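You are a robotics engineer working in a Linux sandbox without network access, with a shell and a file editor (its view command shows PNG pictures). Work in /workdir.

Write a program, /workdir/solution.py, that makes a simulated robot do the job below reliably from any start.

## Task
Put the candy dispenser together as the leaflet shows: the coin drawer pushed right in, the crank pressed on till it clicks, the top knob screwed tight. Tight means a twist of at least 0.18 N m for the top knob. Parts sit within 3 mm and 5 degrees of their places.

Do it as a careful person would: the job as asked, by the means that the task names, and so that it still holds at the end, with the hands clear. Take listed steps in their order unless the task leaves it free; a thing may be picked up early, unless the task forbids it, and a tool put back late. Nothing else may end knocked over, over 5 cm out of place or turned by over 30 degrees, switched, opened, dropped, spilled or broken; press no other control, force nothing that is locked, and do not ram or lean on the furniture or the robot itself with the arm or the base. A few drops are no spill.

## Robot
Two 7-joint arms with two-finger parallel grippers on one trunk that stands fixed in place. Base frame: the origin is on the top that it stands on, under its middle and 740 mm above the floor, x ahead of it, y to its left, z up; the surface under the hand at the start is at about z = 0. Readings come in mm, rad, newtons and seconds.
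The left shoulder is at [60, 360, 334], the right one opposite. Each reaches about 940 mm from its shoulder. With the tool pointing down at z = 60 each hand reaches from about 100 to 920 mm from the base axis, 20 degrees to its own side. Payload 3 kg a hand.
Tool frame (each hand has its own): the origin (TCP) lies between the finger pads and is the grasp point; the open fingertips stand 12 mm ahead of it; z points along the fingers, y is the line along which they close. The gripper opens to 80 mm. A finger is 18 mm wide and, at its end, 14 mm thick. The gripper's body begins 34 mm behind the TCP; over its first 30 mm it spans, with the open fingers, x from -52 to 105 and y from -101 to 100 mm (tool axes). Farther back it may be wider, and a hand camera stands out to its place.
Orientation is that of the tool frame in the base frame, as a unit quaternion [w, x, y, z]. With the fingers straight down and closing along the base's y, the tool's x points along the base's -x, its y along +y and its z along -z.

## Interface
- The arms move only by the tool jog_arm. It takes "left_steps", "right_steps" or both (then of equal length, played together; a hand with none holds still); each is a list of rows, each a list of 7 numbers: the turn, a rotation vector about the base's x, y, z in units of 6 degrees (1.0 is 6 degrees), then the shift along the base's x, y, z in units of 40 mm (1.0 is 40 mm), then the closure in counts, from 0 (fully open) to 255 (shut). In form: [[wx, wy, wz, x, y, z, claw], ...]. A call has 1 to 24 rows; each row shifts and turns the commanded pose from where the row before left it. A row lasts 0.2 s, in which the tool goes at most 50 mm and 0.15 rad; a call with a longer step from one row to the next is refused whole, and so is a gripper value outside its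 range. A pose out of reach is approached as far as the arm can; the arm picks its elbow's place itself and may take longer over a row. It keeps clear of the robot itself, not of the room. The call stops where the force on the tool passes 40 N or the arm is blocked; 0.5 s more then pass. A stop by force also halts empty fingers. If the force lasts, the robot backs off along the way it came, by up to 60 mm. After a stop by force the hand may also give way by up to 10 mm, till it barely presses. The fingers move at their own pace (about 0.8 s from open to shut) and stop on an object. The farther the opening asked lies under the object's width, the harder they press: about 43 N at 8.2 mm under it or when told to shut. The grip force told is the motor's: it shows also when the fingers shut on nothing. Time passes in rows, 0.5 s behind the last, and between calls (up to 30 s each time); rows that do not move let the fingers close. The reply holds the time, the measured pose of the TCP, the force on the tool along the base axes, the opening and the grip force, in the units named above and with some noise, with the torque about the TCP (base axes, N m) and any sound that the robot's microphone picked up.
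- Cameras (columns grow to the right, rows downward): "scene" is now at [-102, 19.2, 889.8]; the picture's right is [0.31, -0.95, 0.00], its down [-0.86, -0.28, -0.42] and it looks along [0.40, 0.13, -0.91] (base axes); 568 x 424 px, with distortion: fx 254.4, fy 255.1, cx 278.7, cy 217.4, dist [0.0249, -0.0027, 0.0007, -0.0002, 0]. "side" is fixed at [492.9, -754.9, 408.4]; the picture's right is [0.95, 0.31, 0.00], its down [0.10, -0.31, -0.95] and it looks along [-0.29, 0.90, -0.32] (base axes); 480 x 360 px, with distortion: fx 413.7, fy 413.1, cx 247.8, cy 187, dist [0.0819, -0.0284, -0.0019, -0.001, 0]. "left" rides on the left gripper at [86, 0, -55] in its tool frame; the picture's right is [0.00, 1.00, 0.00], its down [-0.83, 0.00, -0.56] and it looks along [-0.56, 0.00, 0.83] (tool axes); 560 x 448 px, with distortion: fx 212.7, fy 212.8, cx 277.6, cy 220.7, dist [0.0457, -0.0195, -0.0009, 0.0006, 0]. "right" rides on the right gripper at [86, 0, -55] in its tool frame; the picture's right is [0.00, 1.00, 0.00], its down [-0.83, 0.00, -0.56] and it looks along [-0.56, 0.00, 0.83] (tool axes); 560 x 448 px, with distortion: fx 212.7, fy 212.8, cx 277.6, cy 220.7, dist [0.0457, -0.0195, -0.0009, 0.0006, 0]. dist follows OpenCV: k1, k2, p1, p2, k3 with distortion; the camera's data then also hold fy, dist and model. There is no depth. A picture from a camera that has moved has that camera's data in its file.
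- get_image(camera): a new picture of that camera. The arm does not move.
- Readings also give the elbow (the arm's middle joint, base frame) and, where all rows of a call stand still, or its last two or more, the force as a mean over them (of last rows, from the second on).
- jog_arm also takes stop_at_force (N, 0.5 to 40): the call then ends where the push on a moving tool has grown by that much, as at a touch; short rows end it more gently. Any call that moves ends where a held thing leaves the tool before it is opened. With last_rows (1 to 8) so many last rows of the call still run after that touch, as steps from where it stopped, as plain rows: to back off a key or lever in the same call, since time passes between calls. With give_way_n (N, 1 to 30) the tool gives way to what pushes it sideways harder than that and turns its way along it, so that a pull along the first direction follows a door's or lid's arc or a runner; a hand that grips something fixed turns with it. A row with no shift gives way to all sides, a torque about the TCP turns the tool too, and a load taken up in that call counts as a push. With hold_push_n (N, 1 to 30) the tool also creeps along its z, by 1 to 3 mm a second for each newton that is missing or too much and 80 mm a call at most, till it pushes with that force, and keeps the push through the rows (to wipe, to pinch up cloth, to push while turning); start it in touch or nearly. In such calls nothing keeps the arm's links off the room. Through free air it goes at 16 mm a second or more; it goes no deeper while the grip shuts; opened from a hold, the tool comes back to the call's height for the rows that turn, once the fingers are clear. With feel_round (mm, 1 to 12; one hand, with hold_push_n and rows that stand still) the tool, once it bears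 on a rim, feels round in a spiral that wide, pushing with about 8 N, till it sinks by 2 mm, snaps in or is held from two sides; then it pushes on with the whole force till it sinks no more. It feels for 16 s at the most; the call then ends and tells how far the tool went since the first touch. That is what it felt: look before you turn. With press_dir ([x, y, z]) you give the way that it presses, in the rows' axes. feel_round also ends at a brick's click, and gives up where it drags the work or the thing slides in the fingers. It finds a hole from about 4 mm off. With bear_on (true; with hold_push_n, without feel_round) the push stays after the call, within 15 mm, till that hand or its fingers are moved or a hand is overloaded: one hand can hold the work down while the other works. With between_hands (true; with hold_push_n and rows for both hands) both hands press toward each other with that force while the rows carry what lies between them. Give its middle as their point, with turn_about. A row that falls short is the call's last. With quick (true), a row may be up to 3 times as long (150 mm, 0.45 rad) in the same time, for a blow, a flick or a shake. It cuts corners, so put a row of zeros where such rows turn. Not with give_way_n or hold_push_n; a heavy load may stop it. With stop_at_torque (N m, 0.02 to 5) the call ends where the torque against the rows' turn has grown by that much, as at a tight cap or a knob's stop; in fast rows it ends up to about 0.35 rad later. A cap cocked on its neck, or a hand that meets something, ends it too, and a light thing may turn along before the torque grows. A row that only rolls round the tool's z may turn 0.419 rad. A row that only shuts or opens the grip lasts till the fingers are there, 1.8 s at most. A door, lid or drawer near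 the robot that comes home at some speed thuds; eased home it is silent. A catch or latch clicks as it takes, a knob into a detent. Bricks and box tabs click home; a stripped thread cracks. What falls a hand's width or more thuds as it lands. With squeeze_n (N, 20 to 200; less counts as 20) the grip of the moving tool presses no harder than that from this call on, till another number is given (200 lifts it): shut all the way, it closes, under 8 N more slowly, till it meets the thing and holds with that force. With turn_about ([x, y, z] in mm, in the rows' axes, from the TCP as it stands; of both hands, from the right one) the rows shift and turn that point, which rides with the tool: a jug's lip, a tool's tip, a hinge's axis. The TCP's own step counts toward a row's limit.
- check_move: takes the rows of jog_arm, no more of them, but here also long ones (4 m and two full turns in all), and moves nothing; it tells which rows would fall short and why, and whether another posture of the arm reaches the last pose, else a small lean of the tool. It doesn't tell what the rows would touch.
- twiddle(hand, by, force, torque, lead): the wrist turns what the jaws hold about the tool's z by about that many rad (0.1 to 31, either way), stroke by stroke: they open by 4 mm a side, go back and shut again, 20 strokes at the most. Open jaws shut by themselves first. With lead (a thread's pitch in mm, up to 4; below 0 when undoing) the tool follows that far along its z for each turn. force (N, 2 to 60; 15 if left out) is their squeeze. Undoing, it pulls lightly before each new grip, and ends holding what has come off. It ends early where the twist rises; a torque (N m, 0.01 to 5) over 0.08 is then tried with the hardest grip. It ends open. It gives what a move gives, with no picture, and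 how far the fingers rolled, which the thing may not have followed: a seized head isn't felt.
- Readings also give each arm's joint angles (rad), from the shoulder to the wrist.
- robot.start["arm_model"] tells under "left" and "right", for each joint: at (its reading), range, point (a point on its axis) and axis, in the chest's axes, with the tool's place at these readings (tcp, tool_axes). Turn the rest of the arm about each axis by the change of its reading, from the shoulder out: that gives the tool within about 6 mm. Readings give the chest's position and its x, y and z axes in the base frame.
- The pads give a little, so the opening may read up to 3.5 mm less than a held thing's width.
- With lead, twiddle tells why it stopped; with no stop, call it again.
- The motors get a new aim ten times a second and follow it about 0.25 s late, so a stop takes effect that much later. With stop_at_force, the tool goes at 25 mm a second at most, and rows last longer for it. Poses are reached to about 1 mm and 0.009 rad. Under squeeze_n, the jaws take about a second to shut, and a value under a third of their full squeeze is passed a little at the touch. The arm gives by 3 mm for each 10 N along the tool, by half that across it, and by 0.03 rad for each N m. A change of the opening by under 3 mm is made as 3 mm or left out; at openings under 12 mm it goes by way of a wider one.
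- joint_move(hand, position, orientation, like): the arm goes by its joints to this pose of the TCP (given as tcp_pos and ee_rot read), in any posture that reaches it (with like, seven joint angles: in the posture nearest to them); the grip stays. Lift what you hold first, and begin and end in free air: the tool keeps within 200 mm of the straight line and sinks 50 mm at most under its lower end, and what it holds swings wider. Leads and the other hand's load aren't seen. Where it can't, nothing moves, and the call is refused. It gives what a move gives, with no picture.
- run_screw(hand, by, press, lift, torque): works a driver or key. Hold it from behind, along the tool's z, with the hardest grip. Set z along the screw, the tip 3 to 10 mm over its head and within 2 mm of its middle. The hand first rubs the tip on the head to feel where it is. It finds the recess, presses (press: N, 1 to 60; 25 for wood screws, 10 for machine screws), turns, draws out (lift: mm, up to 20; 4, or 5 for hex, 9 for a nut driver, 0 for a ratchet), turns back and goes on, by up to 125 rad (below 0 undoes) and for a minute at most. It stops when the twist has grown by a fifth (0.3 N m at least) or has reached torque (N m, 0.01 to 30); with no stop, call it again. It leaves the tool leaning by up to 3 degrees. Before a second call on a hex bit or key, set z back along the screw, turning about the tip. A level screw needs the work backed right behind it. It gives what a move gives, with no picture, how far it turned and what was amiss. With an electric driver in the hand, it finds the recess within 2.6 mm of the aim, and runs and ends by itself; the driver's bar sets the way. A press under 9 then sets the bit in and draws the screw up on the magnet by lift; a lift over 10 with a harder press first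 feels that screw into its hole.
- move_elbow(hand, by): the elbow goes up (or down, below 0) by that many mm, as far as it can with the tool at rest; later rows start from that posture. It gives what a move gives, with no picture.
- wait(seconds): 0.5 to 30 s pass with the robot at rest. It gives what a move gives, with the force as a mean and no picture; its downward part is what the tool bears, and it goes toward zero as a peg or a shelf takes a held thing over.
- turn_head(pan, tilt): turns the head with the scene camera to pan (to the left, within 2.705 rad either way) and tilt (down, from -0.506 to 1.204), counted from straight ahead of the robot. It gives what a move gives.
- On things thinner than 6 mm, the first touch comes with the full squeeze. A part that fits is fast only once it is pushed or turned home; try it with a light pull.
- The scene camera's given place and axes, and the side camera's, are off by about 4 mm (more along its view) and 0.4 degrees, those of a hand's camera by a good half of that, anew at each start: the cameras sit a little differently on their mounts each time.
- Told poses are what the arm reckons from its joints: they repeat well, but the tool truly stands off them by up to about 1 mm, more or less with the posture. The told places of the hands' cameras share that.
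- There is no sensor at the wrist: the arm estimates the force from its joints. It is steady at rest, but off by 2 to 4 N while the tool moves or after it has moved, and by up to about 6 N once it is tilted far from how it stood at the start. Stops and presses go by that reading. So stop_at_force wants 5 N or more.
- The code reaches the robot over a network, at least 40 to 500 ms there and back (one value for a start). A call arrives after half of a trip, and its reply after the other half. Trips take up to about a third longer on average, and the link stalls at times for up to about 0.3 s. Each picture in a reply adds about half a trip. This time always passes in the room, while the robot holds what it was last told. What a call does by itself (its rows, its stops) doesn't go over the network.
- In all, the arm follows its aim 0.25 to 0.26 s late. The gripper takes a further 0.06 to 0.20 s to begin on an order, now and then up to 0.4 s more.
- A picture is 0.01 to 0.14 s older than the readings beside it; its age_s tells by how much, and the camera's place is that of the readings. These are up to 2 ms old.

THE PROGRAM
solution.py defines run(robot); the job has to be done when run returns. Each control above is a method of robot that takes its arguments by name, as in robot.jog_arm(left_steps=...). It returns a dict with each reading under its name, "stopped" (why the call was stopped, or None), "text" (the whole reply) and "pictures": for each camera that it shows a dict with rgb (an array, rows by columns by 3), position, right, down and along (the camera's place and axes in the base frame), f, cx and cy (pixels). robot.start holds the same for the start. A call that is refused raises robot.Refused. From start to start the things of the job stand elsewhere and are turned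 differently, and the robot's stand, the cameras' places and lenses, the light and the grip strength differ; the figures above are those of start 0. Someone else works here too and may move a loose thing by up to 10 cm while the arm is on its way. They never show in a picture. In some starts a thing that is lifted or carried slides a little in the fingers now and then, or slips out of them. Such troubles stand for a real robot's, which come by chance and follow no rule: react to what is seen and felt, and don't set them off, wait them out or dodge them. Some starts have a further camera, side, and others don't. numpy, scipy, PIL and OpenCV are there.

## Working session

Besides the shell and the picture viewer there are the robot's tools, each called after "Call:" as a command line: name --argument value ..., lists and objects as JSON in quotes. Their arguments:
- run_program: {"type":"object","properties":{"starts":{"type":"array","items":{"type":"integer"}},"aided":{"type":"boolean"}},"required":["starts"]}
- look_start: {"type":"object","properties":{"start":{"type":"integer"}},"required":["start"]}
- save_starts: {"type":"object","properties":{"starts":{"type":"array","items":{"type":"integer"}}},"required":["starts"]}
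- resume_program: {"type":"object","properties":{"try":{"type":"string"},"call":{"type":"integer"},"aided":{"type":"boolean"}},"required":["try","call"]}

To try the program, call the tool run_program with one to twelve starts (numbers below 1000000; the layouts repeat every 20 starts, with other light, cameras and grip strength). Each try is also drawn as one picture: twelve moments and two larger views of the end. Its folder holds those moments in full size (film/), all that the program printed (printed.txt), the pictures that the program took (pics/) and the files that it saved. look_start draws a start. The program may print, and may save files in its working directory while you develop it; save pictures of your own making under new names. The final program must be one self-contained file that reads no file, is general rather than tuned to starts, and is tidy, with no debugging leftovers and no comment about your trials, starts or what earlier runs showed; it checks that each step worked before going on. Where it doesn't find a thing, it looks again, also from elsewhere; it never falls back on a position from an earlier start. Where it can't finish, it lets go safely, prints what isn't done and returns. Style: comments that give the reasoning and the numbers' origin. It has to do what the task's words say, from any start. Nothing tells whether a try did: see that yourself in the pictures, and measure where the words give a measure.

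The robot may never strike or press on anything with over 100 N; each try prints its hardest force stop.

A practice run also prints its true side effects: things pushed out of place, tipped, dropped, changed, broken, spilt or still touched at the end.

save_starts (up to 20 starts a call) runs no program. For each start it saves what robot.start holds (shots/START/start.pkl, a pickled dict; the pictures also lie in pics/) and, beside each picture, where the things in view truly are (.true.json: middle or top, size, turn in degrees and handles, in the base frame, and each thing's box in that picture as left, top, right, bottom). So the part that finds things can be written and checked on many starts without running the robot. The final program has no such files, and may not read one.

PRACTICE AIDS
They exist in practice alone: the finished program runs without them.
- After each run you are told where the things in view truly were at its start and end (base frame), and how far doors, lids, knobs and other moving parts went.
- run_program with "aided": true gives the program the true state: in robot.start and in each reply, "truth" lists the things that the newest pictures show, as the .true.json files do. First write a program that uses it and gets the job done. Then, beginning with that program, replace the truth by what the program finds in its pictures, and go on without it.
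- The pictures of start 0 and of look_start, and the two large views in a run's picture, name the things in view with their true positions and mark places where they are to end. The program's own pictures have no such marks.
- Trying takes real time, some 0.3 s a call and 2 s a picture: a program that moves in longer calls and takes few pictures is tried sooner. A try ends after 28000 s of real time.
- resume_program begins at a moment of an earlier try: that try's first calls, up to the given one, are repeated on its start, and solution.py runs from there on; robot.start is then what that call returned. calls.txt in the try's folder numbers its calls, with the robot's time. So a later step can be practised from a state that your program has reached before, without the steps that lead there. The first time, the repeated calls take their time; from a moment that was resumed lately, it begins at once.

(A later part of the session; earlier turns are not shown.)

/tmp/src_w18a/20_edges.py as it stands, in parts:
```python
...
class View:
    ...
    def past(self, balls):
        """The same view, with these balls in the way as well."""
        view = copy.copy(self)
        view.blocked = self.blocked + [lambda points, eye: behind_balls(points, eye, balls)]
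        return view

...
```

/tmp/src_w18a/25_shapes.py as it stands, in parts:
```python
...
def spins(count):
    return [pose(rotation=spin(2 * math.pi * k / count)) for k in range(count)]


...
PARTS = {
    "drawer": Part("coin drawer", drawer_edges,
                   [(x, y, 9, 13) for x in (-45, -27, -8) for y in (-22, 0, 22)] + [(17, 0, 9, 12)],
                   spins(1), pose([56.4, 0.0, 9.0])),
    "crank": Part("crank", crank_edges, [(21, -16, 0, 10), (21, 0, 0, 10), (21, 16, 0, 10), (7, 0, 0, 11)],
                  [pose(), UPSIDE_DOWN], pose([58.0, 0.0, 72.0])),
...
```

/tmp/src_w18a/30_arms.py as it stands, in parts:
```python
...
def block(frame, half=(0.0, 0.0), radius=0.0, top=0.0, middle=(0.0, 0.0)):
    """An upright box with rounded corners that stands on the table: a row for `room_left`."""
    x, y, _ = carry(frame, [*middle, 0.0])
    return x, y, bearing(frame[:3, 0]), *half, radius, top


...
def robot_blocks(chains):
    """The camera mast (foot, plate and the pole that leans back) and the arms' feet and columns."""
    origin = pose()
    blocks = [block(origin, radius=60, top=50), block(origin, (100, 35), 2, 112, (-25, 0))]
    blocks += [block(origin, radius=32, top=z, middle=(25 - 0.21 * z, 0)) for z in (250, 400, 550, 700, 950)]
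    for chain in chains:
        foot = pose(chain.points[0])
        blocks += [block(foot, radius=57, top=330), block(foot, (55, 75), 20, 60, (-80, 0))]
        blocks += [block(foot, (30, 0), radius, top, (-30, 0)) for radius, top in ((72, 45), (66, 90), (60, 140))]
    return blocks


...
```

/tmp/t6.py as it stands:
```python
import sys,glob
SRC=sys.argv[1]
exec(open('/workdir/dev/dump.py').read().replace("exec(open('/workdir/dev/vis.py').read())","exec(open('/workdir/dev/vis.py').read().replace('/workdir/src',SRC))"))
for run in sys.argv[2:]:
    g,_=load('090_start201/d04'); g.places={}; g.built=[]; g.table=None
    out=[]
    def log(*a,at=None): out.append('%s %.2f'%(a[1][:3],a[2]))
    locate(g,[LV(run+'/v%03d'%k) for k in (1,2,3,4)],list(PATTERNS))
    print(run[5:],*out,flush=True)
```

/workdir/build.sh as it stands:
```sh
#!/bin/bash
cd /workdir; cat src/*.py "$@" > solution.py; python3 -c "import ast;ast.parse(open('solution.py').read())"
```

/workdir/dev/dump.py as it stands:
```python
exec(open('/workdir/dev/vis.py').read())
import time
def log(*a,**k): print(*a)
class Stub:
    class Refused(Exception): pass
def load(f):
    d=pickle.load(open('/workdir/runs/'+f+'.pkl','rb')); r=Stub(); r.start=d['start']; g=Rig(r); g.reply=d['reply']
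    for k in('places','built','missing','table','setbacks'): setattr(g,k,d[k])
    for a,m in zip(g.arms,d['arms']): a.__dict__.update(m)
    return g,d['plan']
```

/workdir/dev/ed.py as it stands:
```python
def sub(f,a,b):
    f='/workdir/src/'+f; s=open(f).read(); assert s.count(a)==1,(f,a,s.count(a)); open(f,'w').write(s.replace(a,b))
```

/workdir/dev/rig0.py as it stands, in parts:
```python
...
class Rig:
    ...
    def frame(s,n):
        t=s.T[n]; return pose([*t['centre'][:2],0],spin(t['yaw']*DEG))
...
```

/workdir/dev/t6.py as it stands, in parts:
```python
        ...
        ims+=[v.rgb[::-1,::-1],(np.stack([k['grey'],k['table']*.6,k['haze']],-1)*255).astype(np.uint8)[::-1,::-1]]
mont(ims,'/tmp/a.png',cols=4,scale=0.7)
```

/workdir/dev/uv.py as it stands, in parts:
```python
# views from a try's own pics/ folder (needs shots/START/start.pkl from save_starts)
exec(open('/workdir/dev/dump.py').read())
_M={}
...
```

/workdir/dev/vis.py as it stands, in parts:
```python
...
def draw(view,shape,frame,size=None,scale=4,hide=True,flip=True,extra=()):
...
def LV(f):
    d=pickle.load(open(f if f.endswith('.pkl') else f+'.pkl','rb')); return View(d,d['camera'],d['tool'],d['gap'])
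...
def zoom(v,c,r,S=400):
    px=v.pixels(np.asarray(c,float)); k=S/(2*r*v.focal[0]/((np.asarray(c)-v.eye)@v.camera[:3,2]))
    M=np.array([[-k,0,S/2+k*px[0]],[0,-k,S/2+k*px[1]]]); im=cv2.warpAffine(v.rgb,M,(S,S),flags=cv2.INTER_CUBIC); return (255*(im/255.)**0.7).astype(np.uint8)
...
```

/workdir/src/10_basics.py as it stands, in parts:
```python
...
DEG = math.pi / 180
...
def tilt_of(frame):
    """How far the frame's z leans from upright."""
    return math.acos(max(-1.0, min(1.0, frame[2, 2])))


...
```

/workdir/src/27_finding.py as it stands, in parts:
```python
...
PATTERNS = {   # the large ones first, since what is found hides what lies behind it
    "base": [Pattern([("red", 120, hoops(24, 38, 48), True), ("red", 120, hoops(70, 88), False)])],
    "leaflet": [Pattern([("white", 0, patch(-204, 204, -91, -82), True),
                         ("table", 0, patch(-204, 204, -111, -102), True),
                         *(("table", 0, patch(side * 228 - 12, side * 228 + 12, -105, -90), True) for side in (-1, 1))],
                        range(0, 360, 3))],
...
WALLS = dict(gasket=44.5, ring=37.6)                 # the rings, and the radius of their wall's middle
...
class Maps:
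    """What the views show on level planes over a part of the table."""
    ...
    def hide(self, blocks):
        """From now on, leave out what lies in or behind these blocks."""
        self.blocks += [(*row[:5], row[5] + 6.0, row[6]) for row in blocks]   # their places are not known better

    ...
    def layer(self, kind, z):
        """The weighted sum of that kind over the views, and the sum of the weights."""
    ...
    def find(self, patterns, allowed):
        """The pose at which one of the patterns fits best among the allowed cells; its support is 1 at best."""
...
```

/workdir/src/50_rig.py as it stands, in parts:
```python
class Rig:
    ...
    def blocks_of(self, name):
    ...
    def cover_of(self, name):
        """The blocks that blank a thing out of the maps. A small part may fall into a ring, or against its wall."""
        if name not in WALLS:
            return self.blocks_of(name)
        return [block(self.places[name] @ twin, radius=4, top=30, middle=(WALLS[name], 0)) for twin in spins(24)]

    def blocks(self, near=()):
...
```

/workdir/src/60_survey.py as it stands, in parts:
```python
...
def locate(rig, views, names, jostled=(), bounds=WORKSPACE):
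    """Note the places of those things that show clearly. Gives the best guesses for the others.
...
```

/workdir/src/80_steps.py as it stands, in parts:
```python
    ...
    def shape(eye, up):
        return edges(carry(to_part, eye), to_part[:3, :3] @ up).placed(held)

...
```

```bash
cd /workdir && grep -v " find [^c]" runs/096_start202/log.txt | cut -c1-200
```

```text
 305/ 23 v0 take crank left lean 0 cost 2.56
 306/ 24 v1 find crank 0.90 | true-est [ 3.5 -1.2 -0. ] yaw 5
 310/ 24 v2 lying crank 0.58 60 | true-est [ 3.  -0.9 -0. ] yaw 1
 331/ 25 v2 laid crank 11 lean 0 short 1.31 | true-est [ 3.3 -1.   1. ] yaw 1
 348/ 27 v2 take crank right lean 44 cost 2.49
 350/ 28 v3 find crank 0.91 | true-est [-0.7  0.  -0. ] yaw 0
 354/ 28 v4 lying crank 0.78 60 | true-est [ 1.1 -0.9 -0. ] yaw -0
 377/ 29 v4 STEP putting on the crank
 377/ 29 v4 SETBACK resumed [d01]
 389/ 42 v5 find crank 0.58 | true-est [-33.  42.   6.] yaw -22
 411/ 55 v7 find crank 0.42 | true-est [12.6 -0.4 11. ] yaw -32
 434/ 75 v9 find crank 0.48 | true-est [312.7 294.   11. ] yaw -62
 457/ 91 v10 find crank 0.43 | true-est [ 8.9 -0.7 11. ] yaw 38
 484/116 v12 find crank 0.45 | true-est [ 8.9 -0.7 11. ] yaw 38
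 518/137 v14 find crank 0.44 | true-est [ 315.7 -252.    11. ] yaw -62
 543/161 v15 find crank 0.40 | true-est [ 312.7 -426.3   11. ] yaw -42
 572/187 v16 find crank 0.42 | true-est [ 312.6 -426.4   11. ] yaw -32
 608/216 v18 find crank 0.53 | true-est [ 315.7 -426.3   11. ] yaw -42
 654/244 v20 fallen crank 2 0.16 [(0.47, 85), (0.46, 100), (0.46, 80), (0.45, 95), (0.43, 100), (0.43, 80)]
 654/244 v20 SETBACK the crank does not show from close by [d02]
 690/257 v21 find crank 0.61 | true-est [-39.  30.   6.] yaw -42
 760/315 v25 fallen crank 4 0.23 [(0.36, 65), (0.35, 65), (0.33, 95), (0.31, 90), (0.31, 65), (0.29, 100)]
 760/315 v25 lies crank 67 161 | true-est [-43.2  25.4   6. ] yaw -52
 793/343 v25 take ring left lean 15 cost 1.23
 798/343 v27 lying ring 0.90 135 | true-est [1.  0.3 0.5]
 819/345 v27 laid ring 0 lean 15 short 1.52 | true-est [-1.   0.   1.5]
 837/356 v28 find crank 0.90 | true-est [ 3.3  1.3 -0. ] yaw 0
 892/401 v32 fallen crank 4 0.56 [(0.64, 15), (0.63, 15), (0.6, 95), (0.59, 85), (0.58, 75), (0.54, 70)]
 892/401 v32 lies crank 11 101 | true-est [-0.7 -0.1 -0. ] yaw 1
 929/409 v32 take crank right lean 30 cost 5.59
 931/410 v33 find crank 0.90 | true-est [-1.  -1.8 -0. ] yaw 0
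 936/410 v34 lying crank 0.75 61 | true-est [-0.6 -0.7 -0. ] yaw 1
 963/411 v34 laid crank 11 lean 30 short 0.29 | true-est [-0.9  0.9 -0. ] yaw -0
 975/414 v34 take crank right lean 44 cost 3.71
 977/415 v35 find crank 0.89 | true-est [ 0.6 -0.4 -0. ] yaw -0
 982/415 v36 lying crank 0.75 62 | true-est [ 0.  -0.5 -0. ] yaw 1
1005/417 v37 base 0.65 555 | true-est [-2.2  0.4  0.5] yaw -0
1010/417 v38 base 0.46 338 | true-est [-0.6  0.2 -0.1] yaw -0
1020/418 v38 holder left lean -25 1.42
1030/418 v39 base 0.45 337 | true-est [ 0.1 -0.5 -0.5] yaw -0
1030/419 v39 in hand crank 45.40 (0.55, 56, array([-0.6, -0. ,  1.2]), array([ 0.1,  1.2, -0. ])) (0.69, 52, array([-4.3,  0. ,  3.9]), array([ 0.1, -2.1, -0.1])) | true-est [-1.1  0.5 -1.1] yaw 1
1042/419 v39 on pin 1.41 | true-est [-1.5  0.5  1.3] yaw 1
1046/419 v39    > heard: snap
1046/419 v39 push 14.00 True
1066/419 v39 END
```

```bash
cd /workdir && cat > /tmp/t5.py <<'E'
exec(open('/workdir/dev/dump.py').read())
g,_=load('096_start202/d01')
ims=[]
for k in (5,21):
    v=LV('runs/096_start202/v%03d'%k); d=pickle.load(open('runs/096_start202/v%03d.pkl'%k,'rb')); print(d['T']['crank'],v.eye)
    maps=Maps([v],np.array([[300.,-100],[500,100]]),g.table); maps.hide([r for n in g.places for r in g.cover_of(n)])
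    f=maps.find(PATTERNS['crank'],np.ones(maps.cells.shape[:2])); print(f.support,f.frame[:3,3],tilt_of(f.frame)/DEG)
    ims.append(draw(v,PARTS['crank'].edges,f.frame,300)); ims.append(zoom(v,[400,0,10],100,300))
    th,se=maps.layer('grey',28); a=np.dstack([th/(se+.03),th/(se+.03),np.minimum(se,1)]); ims.append(cv2.resize((a*255).astype(np.uint8),(300,300),interpolation=0))
cv2.imwrite('/tmp/a.png',np.hstack(ims)[...,::-1])
E
python3 /tmp/t5.py
```

```text
{'name': 'dispenser crank', 'centre': [384.0, 21.0, 20.0], 'size': [46.0, 18.0, 28.0], 'yaw': -152.0, 'tilt': 161, 'foot_top_z': [-1.0, 40.0]} [401.87  11.04 442.2 ]
0.5836825370788574 [488.04  50.64  11.7 ] 10.99999999999996
{'name': 'dispenser crank', 'centre': [384.0, 21.0, 20.0], 'size': [46.0, 18.0, 28.0], 'yaw': -152.0, 'tilt': 161, 'foot_top_z': [-1.0, 40.0]} [401.99  11.65 441.9 ]
0.5852025747299194 [423. -10.   0.] 89.99999999999999
```

View /tmp/a.png

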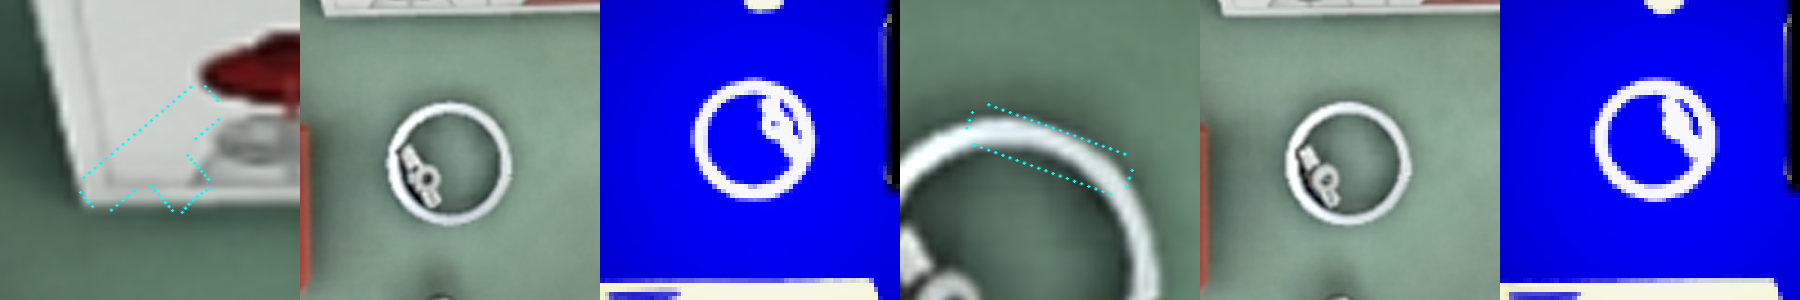

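```bash
cd /workdir && cat > /tmp/e.py <<'E'
exec(open('/workdir/dev/ed.py').read())
sub('50_rig.py','''        """The blocks that blank a thing out of the maps. A small part may fall into a ring, or against its wall."""
        if name not in WALLS:
            return self.blocks_of(name)
        return [block(self.places[name] @ twin, radius=4, top=30, middle=(WALLS[name], 0)) for twin in spins(24)]
''','''        """The blocks that blank a thing out of the maps. Of a ring it is the wall only: a part may fall into it.

        That wall and the leaflet's foot look like the crank's bar, so they are blanked to above where that is sought.
        """
        frame = self.places[name]
        if name in WALLS:
            return [block(frame @ twin, radius=4, top=38, middle=(WALLS[name], 0)) for twin in spins(24)]
        return self.blocks_of(name) + [block(frame, (210, 96.5), 2, 38)] * (name == "leaflet")
''')
E
python3 /tmp/e.py; python3 /tmp/t5.py; cat > /tmp/t8.py <<'E'
exec(open('/workdir/dev/dump.py').read())
g,_=load('096_start202/d01')
def log(*a,at=None): print(*a,at and at[1] is not None and at[1][:2,3].round())
def V(k):
    f='runs/096_start202/v%03d.pkl'%k; d=pickle.load(open(f,'rb')); return LV(f).past(np.column_stack(d['other']))
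P=dict(g.places)
for n in (6,8,10,13,19):
    g.places=dict(P); locate(g,[V(k) for k in range(5,n)],['crank'])
vs=[V(k) for k in range(5,19)]
maps=Maps(vs,np.array([[-60.,200],[240,500]]),g.table); maps.hide(g.fixed); ims=[]
for z in (16,28):
    th,se=maps.layer('grey',z); a=np.dstack([th/(se+.03),th/(se+.03),np.minimum(se,1)]); ims.append(cv2.resize((a*255).astype(np.uint8),(500,500),interpolation=0))
cv2.imwrite('/tmp/a.png',np.hstack(ims)[...,::-1])
E
python3 /tmp/t8.py
```

```text
{'name': 'dispenser crank', 'centre': [384.0, 21.0, 20.0], 'size': [46.0, 18.0, 28.0], 'yaw': -152.0, 'tilt': 161, 'foot_top_z': [-1.0, 40.0]} [401.87  11.04 442.2 ]
0.533633291721344 [395.26  16.5   11.7 ] 10.99999999999996
{'name': 'dispenser crank', 'centre': [384.0, 21.0, 20.0], 'size': [46.0, 18.0, 28.0], 'yaw': -152.0, 'tilt': 161, 'foot_top_z': [-1.0, 40.0]} [401.99  11.65 441.9 ]
0.5369893908500671 [374.04  40.36  11.7 ] 10.999999999999993
find crank 0.5240696668624878 [371.   9.]
find crank 0.4045621156692505 [ 84. 443.]
find crank 0.483831524848938 [  85. -273.]
find crank 0.4786022901535034 [373.   8.]
find crank 0.4159022271633148 [373.   8.]
```

View /tmp/a.png

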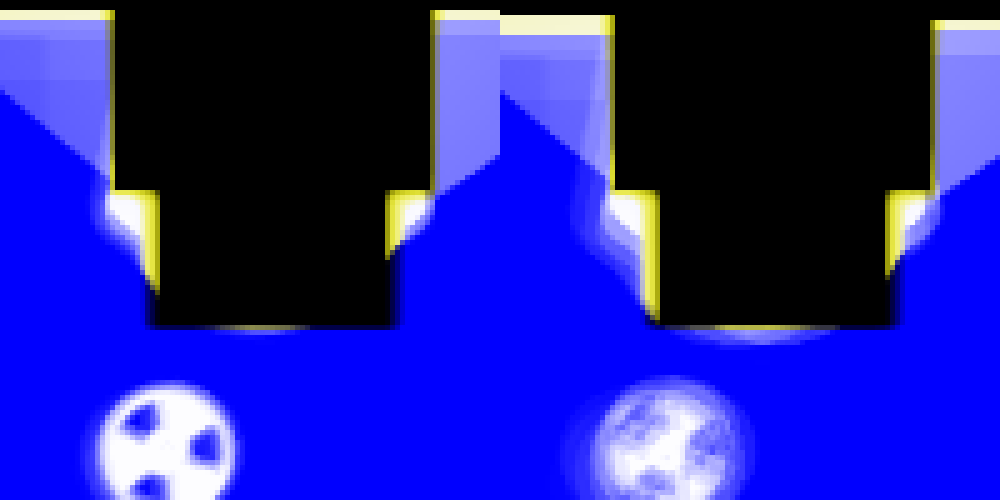

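```bash
cd /workdir && cat > /tmp/e.py <<'E'
exec(open('/workdir/dev/ed.py').read())
sub('30_arms.py','''        blocks += [block(foot, radius=57, top=330), block(foot, (55, 75), 20, 60, (-80, 0))]
''','''        blocks += [block(foot, radius=57, top=330), block(foot, (55, 75), 20, 60, (-80, 0)),
                   block(foot, (0, 45), 50, 32, (-25, 0))]
''')
E
python3 /tmp/e.py; python3 /tmp/t8.py & python3 /tmp/t6.py /workdir/src runs/090_start* > /tmp/o_new.txt; wait; diff /tmp/o_old.txt /tmp/o_new.txt; ./build.sh dev/log.py; cp -r src /tmp/src_w18b
```

```text
find crank 0.5240696668624878 [371.   9.]
find crank 0.40132656693458557 [383.  14.]
find crank 0.4606645703315735 [373.   8.]
find crank 0.4786022901535034 [373.   8.]
find crank 0.4159022271633148 [373.   8.]
7c7
< 090_start204 bas 0.68 lea 0.76 dom 0.91 gua 0.94 whe 0.83 gas 0.90 dra 0.83 rin 0.95 glo 0.70 kno 0.69 cra 0.77
---
> 090_start204 bas 0.68 lea 0.76 dom 0.91 gua 0.94 whe 0.83 gas 0.90 dra 0.83 rin 0.95 glo 0.70 kno 0.76 cra 0.77
```

Call:
run_program --starts '[207,199,205,214,215,216,217,218,219,220,221,222]' --aided true

```text
start 207: the program ran to its end; ended at 1815 s after 817 calls; force stops 0; side effects: none; picture: runs/097_start207/film.png
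truly, at the start (base frame, mm): candy dispenser base middle [313.0, -169.0, 134.0], turned 76.0 degrees; dispensing wheel middle [78.0, -129.0, 11.0], turned -65.0 degrees; guard plate middle [355.0, -518.0, 9.0], turned -57.0 degrees; globe gasket middle [196.0, -416.0, 5.0], turned -74.0 degrees; dispenser globe middle [382.0, 42.0, 53.0], turned 80.0 degrees; top ring middle [391.0, -366.0, 6.0], turned 107.0 degrees; dispenser dome middle [477.0, 248.0, 14.0], turned 26.0 degrees; coin drawer middle [199.0, 167.0, 11.0], turned -103.0 degrees; dispenser crank middle [303.0, -417.0, 9.0], turned 113.0 degrees; top knob middle [258.0, -296.0, 13.0], turned 117.0 degrees; leaflet middle [597.0, -429.0, 133.0], turned -90.0 degrees
truly, at the end (base frame, mm): candy dispenser base middle [358.0, -200.0, 134.0], turned -134.0 degrees; dispensing wheel middle [360.0, -202.0, 111.0], turned 107.0 degrees; guard plate middle [359.0, -202.0, 131.0], turned -12.0 degrees; globe gasket middle [360.0, -201.0, 127.0], turned -33.0 degrees; dispenser globe middle [359.0, -201.0, 178.0], turned 20.0 degrees; top ring middle [359.0, -201.0, 229.0], turned 126.0 degrees; dispenser dome middle [360.0, -202.0, 245.0], turned -67.0 degrees; coin drawer middle [329.0, -173.0, 20.0], turned -134.0 degrees; dispenser crank middle [308.0, -152.0, 72.0], turned -134.0 degrees; top knob middle [360.0, -202.0, 271.0], turned 158.0 degrees
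 180/137 v11 SETBACK it slipped out of the fingers [d01]
 432/239 v29 SETBACK it slipped out of the fingers [d02]
 682/385 v42 SETBACK it slipped out of the fingers [d03]
 936/453 v56 SETBACK it slipped out of the fingers [d04]
1403/536 v103 SETBACK it slid in the fingers [d05]
1505/551 v110 SETBACK it slipped out of the fingers [d06]
The candy dispenser is put together.
1815/580 v122 END

start 199: the program ran to its end; ended at 3223 s after 1555 calls; force stops 0; side effects: gum globe on the floor; picture: runs/097_start199/film.png
truly, at the start (base frame, mm): candy dispenser base middle [181.0, 135.0, 134.0], turned -29.0 degrees; dispensing wheel middle [187.0, 297.0, 11.0], turned 65.0 degrees; guard plate middle [390.0, -142.0, 9.0], turned 24.0 degrees; globe gasket middle [251.0, -47.0, 5.0], turned -68.0 degrees; dispenser globe middle [371.0, 258.0, 53.0], turned -174.0 degrees; top ring middle [390.0, 117.0, 6.0], turned -148.0 degrees; dispenser dome middle [328.0, 443.0, 14.0], turned -145.0 degrees; coin drawer middle [201.0, 419.0, 11.0], turned 13.0 degrees; dispenser crank middle [77.0, -209.0, 9.0], turned -19.0 degrees; top knob middle [134.0, -88.0, 13.0], turned 179.0 degrees; leaflet middle [576.0, -106.0, 133.0], turned -86.0 degrees
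truly, at the end (base frame, mm): candy dispenser base middle [211.0, 48.0, 134.0], turned 45.0 degrees; dispensing wheel middle [209.0, 49.0, 111.0], turned 46.0 degrees; guard plate middle [210.0, 49.0, 131.0], turned 45.0 degrees; globe gasket middle [209.0, 49.0, 127.0], turned -105.0 degrees; dispenser globe middle [530.0, -757.0, -682.0], turned -140.0 degrees; top ring middle [390.0, 117.0, 6.0], turned -148.0 degrees; dispenser dome middle [328.0, 443.0, 14.0], turned -145.0 degrees; coin drawer middle [239.0, 19.0, 20.0], turned 45.0 degrees; dispenser crank middle [261.0, -2.0, 72.0], turned 45.0 degrees; top knob middle [134.0, -88.0, 13.0], turned 179.0 degrees; leaflet middle [582.0, -105.0, 133.0], turned -85.0 degrees
 259/201 v13 SETBACK the coin drawer has been moved [d01]
 623/253 v33 SETBACK the globe has been moved [d02]
 650/260 v35 SETBACK the globe has been moved [d03]
 743/285 v40 SETBACK the globe has been moved [d04]
1004/332 v68 SETBACK no arm can get there [d05]
1093/351 v76 SETBACK it slipped out of the fingers [d06]
1189/372 v83 SETBACK it slipped out of the fingers [d07]
1364/428 v102 SETBACK the globe does not show from close by [d08]
1562/492 v122 SETBACK the globe does not show from close by [d09]
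1777/568 v143 SETBACK the globe does not show from close by [d10]
2010/643 v164 SETBACK the globe does not show from close by [d11]
2220/717 v185 SETBACK the globe does not show from close by [d12]
2501/811 v209 SETBACK the globe does not show from close by [d13]
2732/896 v231 SETBACK the globe does not show from close by [d14]
2982/995 v255 SETBACK the globe does not show from close by [d15]
3223/1084 v277 SETBACK the globe does not show from close by [d16]
Not done: putting on the globe, putting on the top ring, putting on the dome, putting on the top knob, tightening the knob. It failed because the globe does not show from close by.
3223/1084 v277 END

start 205: the program ran to its end; ended at 1009 s after 439 calls; force stops 0; side effects: none; picture: runs/097_start205/film.png
truly, at the start (base frame, mm): candy dispenser base middle [302.0, 28.0, 134.0], turned -24.0 degrees; dispensing wheel middle [97.0, 105.0, 11.0], turned -101.0 degrees; guard plate middle [286.0, -437.0, 9.0], turned -114.0 degrees; globe gasket middle [325.0, -132.0, 5.0], turned -140.0 degrees; dispenser globe middle [464.0, 212.0, 53.0], turned 140.0 degrees; top ring middle [489.0, -39.0, 6.0], turned -17.0 degrees; dispenser dome middle [436.0, 397.0, 14.0], turned -107.0 degrees; coin drawer middle [211.0, 248.0, 11.0], turned 21.0 degrees; dispenser crank middle [242.0, -267.0, 9.0], turned -56.0 degrees; top knob middle [108.0, -211.0, 13.0], turned -69.0 degrees; leaflet middle [522.0, -364.0, 133.0], turned -92.0 degrees
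truly, at the end (base frame, mm): candy dispenser base middle [209.0, 1.0, 134.0], turned 46.0 degrees; dispensing wheel middle [207.0, 3.0, 111.0], turned 167.0 degrees; guard plate middle [207.0, 3.0, 131.0], turned -72.0 degrees; globe gasket middle [207.0, 2.0, 127.0], turned 159.0 degrees; dispenser globe middle [207.0, 1.0, 178.0], turned 66.0 degrees; top ring middle [207.0, 2.0, 229.0], turned 15.0 degrees; dispenser dome middle [207.0, 3.0, 245.0], turned 133.0 degrees; coin drawer middle [239.0, -28.0, 20.0], turned 46.0 degrees; dispenser crank middle [259.0, -48.0, 72.0], turned 46.0 degrees; top knob middle [207.0, 2.0, 271.0], turned -85.0 degrees
The candy dispenser is put together.
1009/210 v71 END

start 214: the program ran to its end; ended at 972 s after 428 calls; force stops 0; side effects: none; picture: runs/097_start214/film.png
truly, at the start (base frame, mm): candy dispenser base middle [229.0, 157.0, 134.0], turned -20.0 degrees; dispensing wheel middle [271.0, 312.0, 11.0], turned 69.0 degrees; guard plate middle [261.0, -148.0, 9.0], turned 17.0 degrees; globe gasket middle [179.0, -26.0, 5.0], turned -79.0 degrees; dispenser globe middle [422.0, 315.0, 53.0], turned -94.0 degrees; top ring middle [385.0, 136.0, 6.0], turned -136.0 degrees; dispenser dome middle [401.0, 463.0, 14.0], turned 109.0 degrees; coin drawer middle [209.0, 439.0, 11.0], turned -159.0 degrees; dispenser crank middle [59.0, -138.0, 9.0], turned 152.0 degrees; top knob middle [377.0, -87.0, 13.0], turned 147.0 degrees; leaflet middle [525.0, -211.0, 133.0], turned -92.0 degrees
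truly, at the end (base frame, mm): candy dispenser base middle [229.0, 157.0, 134.0], turned 10.0 degrees; dispensing wheel middle [229.0, 160.0, 111.0], turned 11.0 degrees; guard plate middle [229.0, 160.0, 131.0], turned 10.0 degrees; globe gasket middle [229.0, 159.0, 127.0], turned -81.0 degrees; dispenser globe middle [228.0, 160.0, 178.0], turned -114.0 degrees; top ring middle [229.0, 160.0, 229.0], turned -157.0 degrees; dispenser dome middle [229.0, 159.0, 245.0], turned -1.0 degrees; coin drawer middle [236.0, 117.0, 20.0], turned 10.0 degrees; dispenser crank middle [242.0, 88.0, 72.0], turned 10.0 degrees; top knob middle [229.0, 160.0, 271.0], turned 135.0 degrees
The candy dispenser is put together.
 972/186 v70 END

start 215: the program ran to its end; ended at 1186 s after 534 calls; force stops 0; side effects: none; picture: runs/097_start215/film.png
truly, at the start (base frame, mm): candy dispenser base middle [251.0, -164.0, 134.0], turned -87.0 degrees; dispensing wheel middle [238.0, 249.0, 11.0], turned 149.0 degrees; guard plate middle [224.0, -313.0, 9.0], turned -80.0 degrees; globe gasket middle [123.0, 92.0, 5.0], turned 102.0 degrees; dispenser globe middle [496.0, 307.0, 53.0], turned -43.0 degrees; top ring middle [312.0, -1.0, 6.0], turned -92.0 degrees; dispenser dome middle [381.0, 539.0, 14.0], turned -86.0 degrees; coin drawer middle [240.0, 537.0, 11.0], turned -49.0 degrees; dispenser crank middle [356.0, -312.0, 9.0], turned -31.0 degrees; top knob middle [374.0, -165.0, 13.0], turned 127.0 degrees; leaflet middle [569.0, -67.0, 133.0], turned -93.0 degrees
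truly, at the end (base frame, mm): candy dispenser base middle [208.0, -127.0, 134.0], turned -179.0 degrees; dispensing wheel middle [207.0, -129.0, 111.0], turned -179.0 degrees; guard plate middle [208.0, -130.0, 131.0], turned -62.0 degrees; globe gasket middle [209.0, -130.0, 127.0], turned 117.0 degrees; dispenser globe middle [208.0, -131.0, 178.0], turned -85.0 degrees; top ring middle [208.0, -130.0, 229.0], turned -123.0 degrees; dispenser dome middle [207.0, -130.0, 245.0], turned 170.0 degrees; coin drawer middle [207.0, -87.0, 20.0], turned -179.0 degrees; dispenser crank middle [207.0, -58.0, 72.0], turned -179.0 degrees; top knob middle [208.0, -130.0, 271.0], turned 49.0 degrees
 374/159 v24 SETBACK it slipped out of the fingers [d01]
 601/226 v38 SETBACK it slid in the fingers [d02]
The candy dispenser is put together.
1185/264 v83 END

start 216: the program ran to its end; ended at 1064 s after 445 calls; force stops 0; side effects: none; picture: runs/097_start216/film.png
truly, at the start (base frame, mm): candy dispenser base middle [409.0, 64.0, 134.0], turned -22.0 degrees; dispensing wheel middle [164.0, -57.0, 11.0], turned 81.0 degrees; guard plate middle [331.0, -354.0, 9.0], turned 158.0 degrees; globe gasket middle [238.0, 99.0, 5.0], turned -83.0 degrees; dispenser globe middle [373.0, 261.0, 53.0], turned -82.0 degrees; top ring middle [330.0, -136.0, 6.0], turned 21.0 degrees; dispenser dome middle [421.0, 407.0, 14.0], turned -62.0 degrees; coin drawer middle [222.0, 404.0, 11.0], turned 144.0 degrees; dispenser crank middle [108.0, -170.0, 9.0], turned -55.0 degrees; top knob middle [251.0, -43.0, 13.0], turned -52.0 degrees; leaflet middle [573.0, -250.0, 133.0], turned -89.0 degrees
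truly, at the end (base frame, mm): candy dispenser base middle [412.0, 66.0, 134.0], turned 106.0 degrees; dispensing wheel middle [409.0, 65.0, 111.0], turned 107.0 degrees; guard plate middle [409.0, 66.0, 131.0], turned 108.0 degrees; globe gasket middle [410.0, 66.0, 127.0], turned -114.0 degrees; dispenser globe middle [410.0, 67.0, 178.0], turned -95.0 degrees; top ring middle [409.0, 67.0, 229.0], turned 39.0 degrees; dispenser dome middle [410.0, 66.0, 245.0], turned -97.0 degrees; coin drawer middle [450.0, 78.0, 20.0], turned 106.0 degrees; dispenser crank middle [479.0, 86.0, 72.0], turned 106.0 degrees; top knob middle [409.0, 66.0, 271.0], turned -53.0 degrees
 256/106 v18 SETBACK it is not where it was [d01]
The candy dispenser is put together.
1064/177 v72 END

start 217: the program ran to its end; ended at 1260 s after 525 calls; force stops 0; side effects: none; picture: runs/097_start217/film.png
truly, at the start (base frame, mm): candy dispenser base middle [420.0, 91.0, 134.0], turned 75.0 degrees; dispensing wheel middle [251.0, -76.0, 11.0], turned 102.0 degrees; guard plate middle [307.0, -322.0, 9.0], turned -69.0 degrees; globe gasket middle [263.0, 66.0, 5.0], turned 70.0 degrees; dispenser globe middle [454.0, 267.0, 53.0], turned -115.0 degrees; top ring middle [395.0, -123.0, 6.0], turned 96.0 degrees; dispenser dome middle [320.0, 428.0, 14.0], turned 17.0 degrees; coin drawer middle [283.0, 249.0, 11.0], turned 78.0 degrees; dispenser crank middle [156.0, -272.0, 9.0], turned 41.0 degrees; top knob middle [266.0, -191.0, 13.0], turned 100.0 degrees; leaflet middle [588.0, -212.0, 133.0], turned -90.0 degrees
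truly, at the end (base frame, mm): candy dispenser base middle [515.0, 103.0, 134.0], turned -70.0 degrees; dispensing wheel middle [518.0, 104.0, 111.0], turned -71.0 degrees; guard plate middle [518.0, 104.0, 131.0], turned 168.0 degrees; globe gasket middle [517.0, 105.0, 127.0], turned 150.0 degrees; dispenser globe middle [516.0, 105.0, 178.0], turned -155.0 degrees; top ring middle [516.0, 105.0, 229.0], turned 114.0 degrees; dispenser dome middle [517.0, 104.0, 245.0], turned -23.0 degrees; coin drawer middle [476.0, 91.0, 20.0], turned -71.0 degrees; dispenser crank middle [449.0, 80.0, 72.0], turned -70.0 degrees; top knob middle [517.0, 104.0, 271.0], turned 86.0 degrees
 946/278 v69 SETBACK the dome has been moved [d01]
The candy dispenser is put together.
1260/289 v82 END

start 218: the program ran to its end; ended at 997 s after 476 calls; force stops 0; side effects: none; picture: runs/097_start218/film.png
truly, at the start (base frame, mm): candy dispenser base middle [371.0, 12.0, 134.0], turned 161.0 degrees; dispensing wheel middle [180.0, 212.0, 11.0], turned 23.0 degrees; guard plate middle [358.0, -271.0, 9.0], turned -139.0 degrees; globe gasket middle [190.0, 91.0, 5.0], turned -9.0 degrees; dispenser globe middle [370.0, 320.0, 53.0], turned 154.0 degrees; top ring middle [237.0, -116.0, 6.0], turned -84.0 degrees; dispenser dome middle [342.0, 528.0, 14.0], turned 153.0 degrees; coin drawer middle [190.0, 444.0, 11.0], turned -159.0 degrees; dispenser crank middle [391.0, -425.0, 9.0], turned -104.0 degrees; top knob middle [103.0, -187.0, 13.0], turned -70.0 degrees; leaflet middle [583.0, -245.0, 133.0], turned -89.0 degrees
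truly, at the end (base frame, mm): candy dispenser base middle [370.0, 11.0, 134.0], turned 104.0 degrees; dispensing wheel middle [367.0, 10.0, 111.0], turned -17.0 degrees; guard plate middle [367.0, 10.0, 131.0], turned -15.0 degrees; globe gasket middle [368.0, 10.0, 127.0], turned -57.0 degrees; dispenser globe middle [367.0, 10.0, 178.0], turned 78.0 degrees; top ring middle [367.0, 11.0, 229.0], turned -100.0 degrees; dispenser dome middle [368.0, 10.0, 245.0], turned 89.0 degrees; coin drawer middle [409.0, 20.0, 20.0], turned 104.0 degrees; dispenser crank middle [438.0, 28.0, 72.0], turned 104.0 degrees; top knob middle [368.0, 11.0, 271.0], turned -78.0 degrees
 411/140 v36 SETBACK the globe has been moved [d01]
 499/161 v45 SETBACK it is not where it was [d02]
The candy dispenser is put together.
 997/206 v78 END

start 219: the program ran to its end; ended at 1456 s after 685 calls; force stops 0; side effects: none; picture: runs/097_start219/film.png
truly, at the start (base frame, mm): candy dispenser base middle [181.0, 135.0, 134.0], turned -29.0 degrees; dispensing wheel middle [187.0, 297.0, 11.0], turned 65.0 degrees; guard plate middle [390.0, -142.0, 9.0], turned 24.0 degrees; globe gasket middle [251.0, -47.0, 5.0], turned -68.0 degrees; dispenser globe middle [371.0, 258.0, 53.0], turned -174.0 degrees; top ring middle [390.0, 117.0, 6.0], turned -148.0 degrees; dispenser dome middle [328.0, 443.0, 14.0], turned -145.0 degrees; coin drawer middle [201.0, 419.0, 11.0], turned 13.0 degrees; dispenser crank middle [77.0, -209.0, 9.0], turned -19.0 degrees; top knob middle [134.0, -88.0, 13.0], turned 179.0 degrees; leaflet middle [576.0, -106.0, 133.0], turned -86.0 degrees
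truly, at the end (base frame, mm): candy dispenser base middle [209.0, 101.0, 134.0], turned 45.0 degrees; dispensing wheel middle [207.0, 102.0, 111.0], turned -75.0 degrees; guard plate middle [208.0, 102.0, 131.0], turned 166.0 degrees; globe gasket middle [208.0, 102.0, 127.0], turned 177.0 degrees; dispenser globe middle [207.0, 103.0, 178.0], turned -164.0 degrees; top ring middle [207.0, 102.0, 229.0], turned 172.0 degrees; dispenser dome middle [207.0, 102.0, 245.0], turned -97.0 degrees; coin drawer middle [238.0, 72.0, 20.0], turned 45.0 degrees; dispenser crank middle [259.0, 51.0, 72.0], turned 45.0 degrees; top knob middle [208.0, 102.0, 271.0], turned 139.0 degrees
 202/166 v11 SETBACK it slipped out of the fingers [d01]
 684/297 v45 SETBACK it slid in the fingers [d02]
 778/307 v62 SETBACK it slipped out of the fingers [d03]
 953/327 v81 SETBACK it slipped out of the fingers [d04]
The candy dispenser is put together.
1456/387 v108 END

start 220: the program ran to its end; ended at 1002 s after 472 calls; force stops 0; side effects: none; picture: runs/097_start220/film.png
truly, at the start (base frame, mm): candy dispenser base middle [402.0, 8.0, 134.0], turned -79.0 degrees; dispensing wheel middle [105.0, 510.0, 11.0], turned 14.0 degrees; guard plate middle [224.0, -260.0, 9.0], turned -94.0 degrees; globe gasket middle [135.0, 20.0, 5.0], turned -177.0 degrees; dispenser globe middle [439.0, 307.0, 53.0], turned -180.0 degrees; top ring middle [371.0, -134.0, 6.0], turned -91.0 degrees; dispenser dome middle [386.0, 570.0, 14.0], turned 58.0 degrees; coin drawer middle [301.0, 313.0, 11.0], turned -11.0 degrees; dispenser crank middle [285.0, -102.0, 14.0], turned -115.0 degrees; top knob middle [69.0, -169.0, 13.0], turned 148.0 degrees; leaflet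 middle [593.0, -85.0, 133.0], turned -91.0 degrees
truly, at the end (base frame, mm): candy dispenser base middle [366.0, 27.0, 134.0], turned -59.0 degrees; dispensing wheel middle [369.0, 29.0, 111.0], turned -59.0 degrees; guard plate middle [368.0, 28.0, 131.0], turned -59.0 degrees; globe gasket middle [367.0, 26.0, 129.0], turned 173.0 degrees; dispenser globe middle [368.0, 28.0, 180.0], turned 120.0 degrees; top ring middle [368.0, 29.0, 231.0], turned -74.0 degrees; dispenser dome middle [368.0, 29.0, 247.0], turned -23.0 degrees; coin drawer middle [332.0, 6.0, 20.0], turned -59.0 degrees; dispenser crank middle [306.0, -8.0, 72.0], turned -59.0 degrees; top knob middle [368.0, 29.0, 274.0], turned -84.0 degrees
 306/128 v21 SETBACK it slipped out of the fingers [d01]
The candy dispenser is put together.
1002/256 v78 END

start 221: the program ran to its end; ended at 1037 s after 421 calls; force stops 0; side effects: none; picture: runs/097_start221/film.png
truly, at the start (base frame, mm): candy dispenser base middle [398.0, 371.0, 134.0], turned -81.0 degrees; dispensing wheel middle [254.0, 275.0, 11.0], turned -144.0 degrees; guard plate middle [76.0, -183.0, 9.0], turned -11.0 degrees; globe gasket middle [138.0, 104.0, 5.0], turned -41.0 degrees; dispenser globe middle [491.0, 204.0, 53.0], turned -100.0 degrees; top ring middle [260.0, -47.0, 6.0], turned 128.0 degrees; dispenser dome middle [367.0, 620.0, 14.0], turned -140.0 degrees; coin drawer middle [129.0, 558.0, 11.0], turned 108.0 degrees; dispenser crank middle [308.0, -328.0, 9.0], turned 31.0 degrees; top knob middle [416.0, -130.0, 13.0], turned -111.0 degrees; leaflet middle [594.0, -120.0, 133.0], turned -90.0 degrees
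truly, at the end (base frame, mm): candy dispenser base middle [397.0, 371.0, 134.0], turned 134.0 degrees; dispensing wheel middle [395.0, 370.0, 111.0], turned -105.0 degrees; guard plate middle [396.0, 369.0, 131.0], turned 15.0 degrees; globe gasket middle [396.0, 368.0, 127.0], turned -2.0 degrees; dispenser globe middle [395.0, 368.0, 178.0], turned -72.0 degrees; top ring middle [395.0, 369.0, 229.0], turned 171.0 degrees; dispenser dome middle [395.0, 369.0, 245.0], turned -142.0 degrees; coin drawer middle [426.0, 399.0, 20.0], turned 134.0 degrees; dispenser crank middle [448.0, 420.0, 72.0], turned 134.0 degrees; top knob middle [396.0, 369.0, 271.0], turned -156.0 degrees
The candy dispenser is put together.
1037/152 v70 END

start 222: the program ran to its end; ended at 962 s after 417 calls; force stops 0; side effects: none; picture: runs/097_start222/film.png
truly, at the start (base frame, mm): candy dispenser base middle [221.0, 138.0, 134.0], turned 24.0 degrees; dispensing wheel middle [211.0, 299.0, 11.0], turned 98.0 degrees; guard plate middle [63.0, -184.0, 9.0], turned -179.0 degrees; globe gasket middle [184.0, -17.0, 5.0], turned 113.0 degrees; dispenser globe middle [479.0, 302.0, 53.0], turned -159.0 degrees; top ring middle [393.0, 1.0, 6.0], turned -62.0 degrees; dispenser dome middle [453.0, 538.0, 14.0], turned -121.0 degrees; coin drawer middle [237.0, 600.0, 11.0], turned 103.0 degrees; dispenser crank middle [345.0, -187.0, 9.0], turned 75.0 degrees; top knob middle [293.0, 9.0, 13.0], turned -34.0 degrees; leaflet middle [592.0, -123.0, 133.0], turned -89.0 degrees
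truly, at the end (base frame, mm): candy dispenser base middle [220.0, 139.0, 134.0], turned 9.0 degrees; dispensing wheel middle [220.0, 141.0, 111.0], turned 10.0 degrees; guard plate middle [220.0, 141.0, 131.0], turned 130.0 degrees; globe gasket middle [220.0, 142.0, 127.0], turned 108.0 degrees; dispenser globe middle [220.0, 142.0, 178.0], turned -107.0 degrees; top ring middle [221.0, 141.0, 229.0], turned -66.0 degrees; dispenser dome middle [220.0, 142.0, 245.0], turned -158.0 degrees; coin drawer middle [227.0, 98.0, 20.0], turned 8.0 degrees; dispenser crank middle [231.0, 69.0, 72.0], turned 9.0 degrees; top knob middle [220.0, 141.0, 271.0], turned -170.0 degrees
The candy dispenser is put together.
 962/173 v67 END
```

```bash
cd /workdir && ls runs | tail -15 && grep -n -i -E "seat gasket|peck|down|seated|gasket" runs/097_start220/log.txt | head -80
```

```text
094_start201
095_start201
096_start202
097_start199
097_start205
097_start207
097_start214
097_start215
097_start216
097_start217
097_start218
097_start219
097_start220
097_start221
097_start222
7:  19/ 23 v4 find gasket 0.91 | true-est [3.  2.  0.3]
23: 118/ 72 v7 find gasket 0.89 | true-est [3.  2.  0.3]
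86: 564/224 v37 down 0.00 | true-est [ 0.2 -0.1  0.2] yaw 0
89: 568/224 v39 seated wheel [-0.1  0.7 -3.1] [-0.2  0.1  0.4] 0.89 227 | true-est [2.2 1.5 0. ] yaw -0
101: 624/230 v44 down 0.00 | true-est [0.7 0.6 1.6] yaw -4
106: 629/231 v47 seated guard [ 0.3  0.1 -1.9] [ 0.3 -0.1  0.3] 0.93 251 | true-est [0.6 0.9 0. ] yaw 0
110: 634/232 v48 STEP putting on the globe gasket
111: 642/235 v48 take gasket left lean 47 cost 1.37
112: 643/235 v49 find gasket 0.90 | true-est [4.  0.  0.3]
113: 645/235 v50 lying gasket 0.69 156 | true-est [1.2 0.3 0.3]
116: 662/237 v52 in hand gasket 7.00 (0.99, 128, array([ 2.4, -0.1,  1.4]), array([ 0.1,  0.1, -0.4])) (0.98, 126, array([ 1.9, -0.3,  1.8]), array([-0.3,  0.2, -0.8])) | true-est [-2.1  1.2  1.6]
118: 667/237 v53 in hand gasket 7.00 (0.84, 127, array([-0.1, -0. ,  0. ]), array([-0.1, -0. , -0.1])) (0.84, 127, array([-0.6, -0.2,  0.2]), array([-0.2, -0. , -0.6])) | true-est [ 0.1 -0.9  0.7]
119: 671/237 v53 down 0.00 | true-est [ 0.1 -0.4  0.4]
122: 674/237 v54 seat gasket [-0.6 -0.8  0. ] 0.64 | true-est [ 0.6 -0.6  2.3]
132: 713/241 v59 seat gasket [-0.2 -0.6  0.1] 0.47 | true-est [-0.2  0.5  2.2]
133: 718/241 v59 peck [0. 0. 0.] 0.00 | true-est [-0.2 -0.2  0.2]
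134: 731/241 v59 down 0.00 | true-est [-0.7 -0.7  0.8]
135: 734/241 v60 seated globe [ 0.2 -1.5 -0.3] [-0.4 -0.6  0. ] 0.41 388 | true-est [0.3 0.7 1. ]
144: 778/246 v65 down 0.00 | true-est [-0.   0.1  1. ]
145: 781/246 v66 seated ring [-1.  -1.   1.2] [ 0.7 -2.4  0. ] 0.96 157 | true-est [0.8 1.8 1. ]
154: 822/250 v70 down 0.00 | true-est [0.2 0.4 0.4]
155: 826/250 v71 seated dome [-0.2  0.8  0.7] [ 0.9 -2.4  0. ] 0.84 140 | true-est [ 1.4 -0.2  2. ]
164: 868/254 v75 down 0.00 | true-est [ 0.2 -1.3 -2.8]
166: 871/254 v76 seated knob [-0.8 -0.4  0.4] [ 0.1 -0.4 -0. ] 0.45 92 | true-est [ 0.8  0.2 -0.5]
173: 997/255 v78 seated knob [-0.3  0.   1.5] [-0.5  0.1 -0. ] 0.49 94 | true-est [0.2 0.2 2. ]
```

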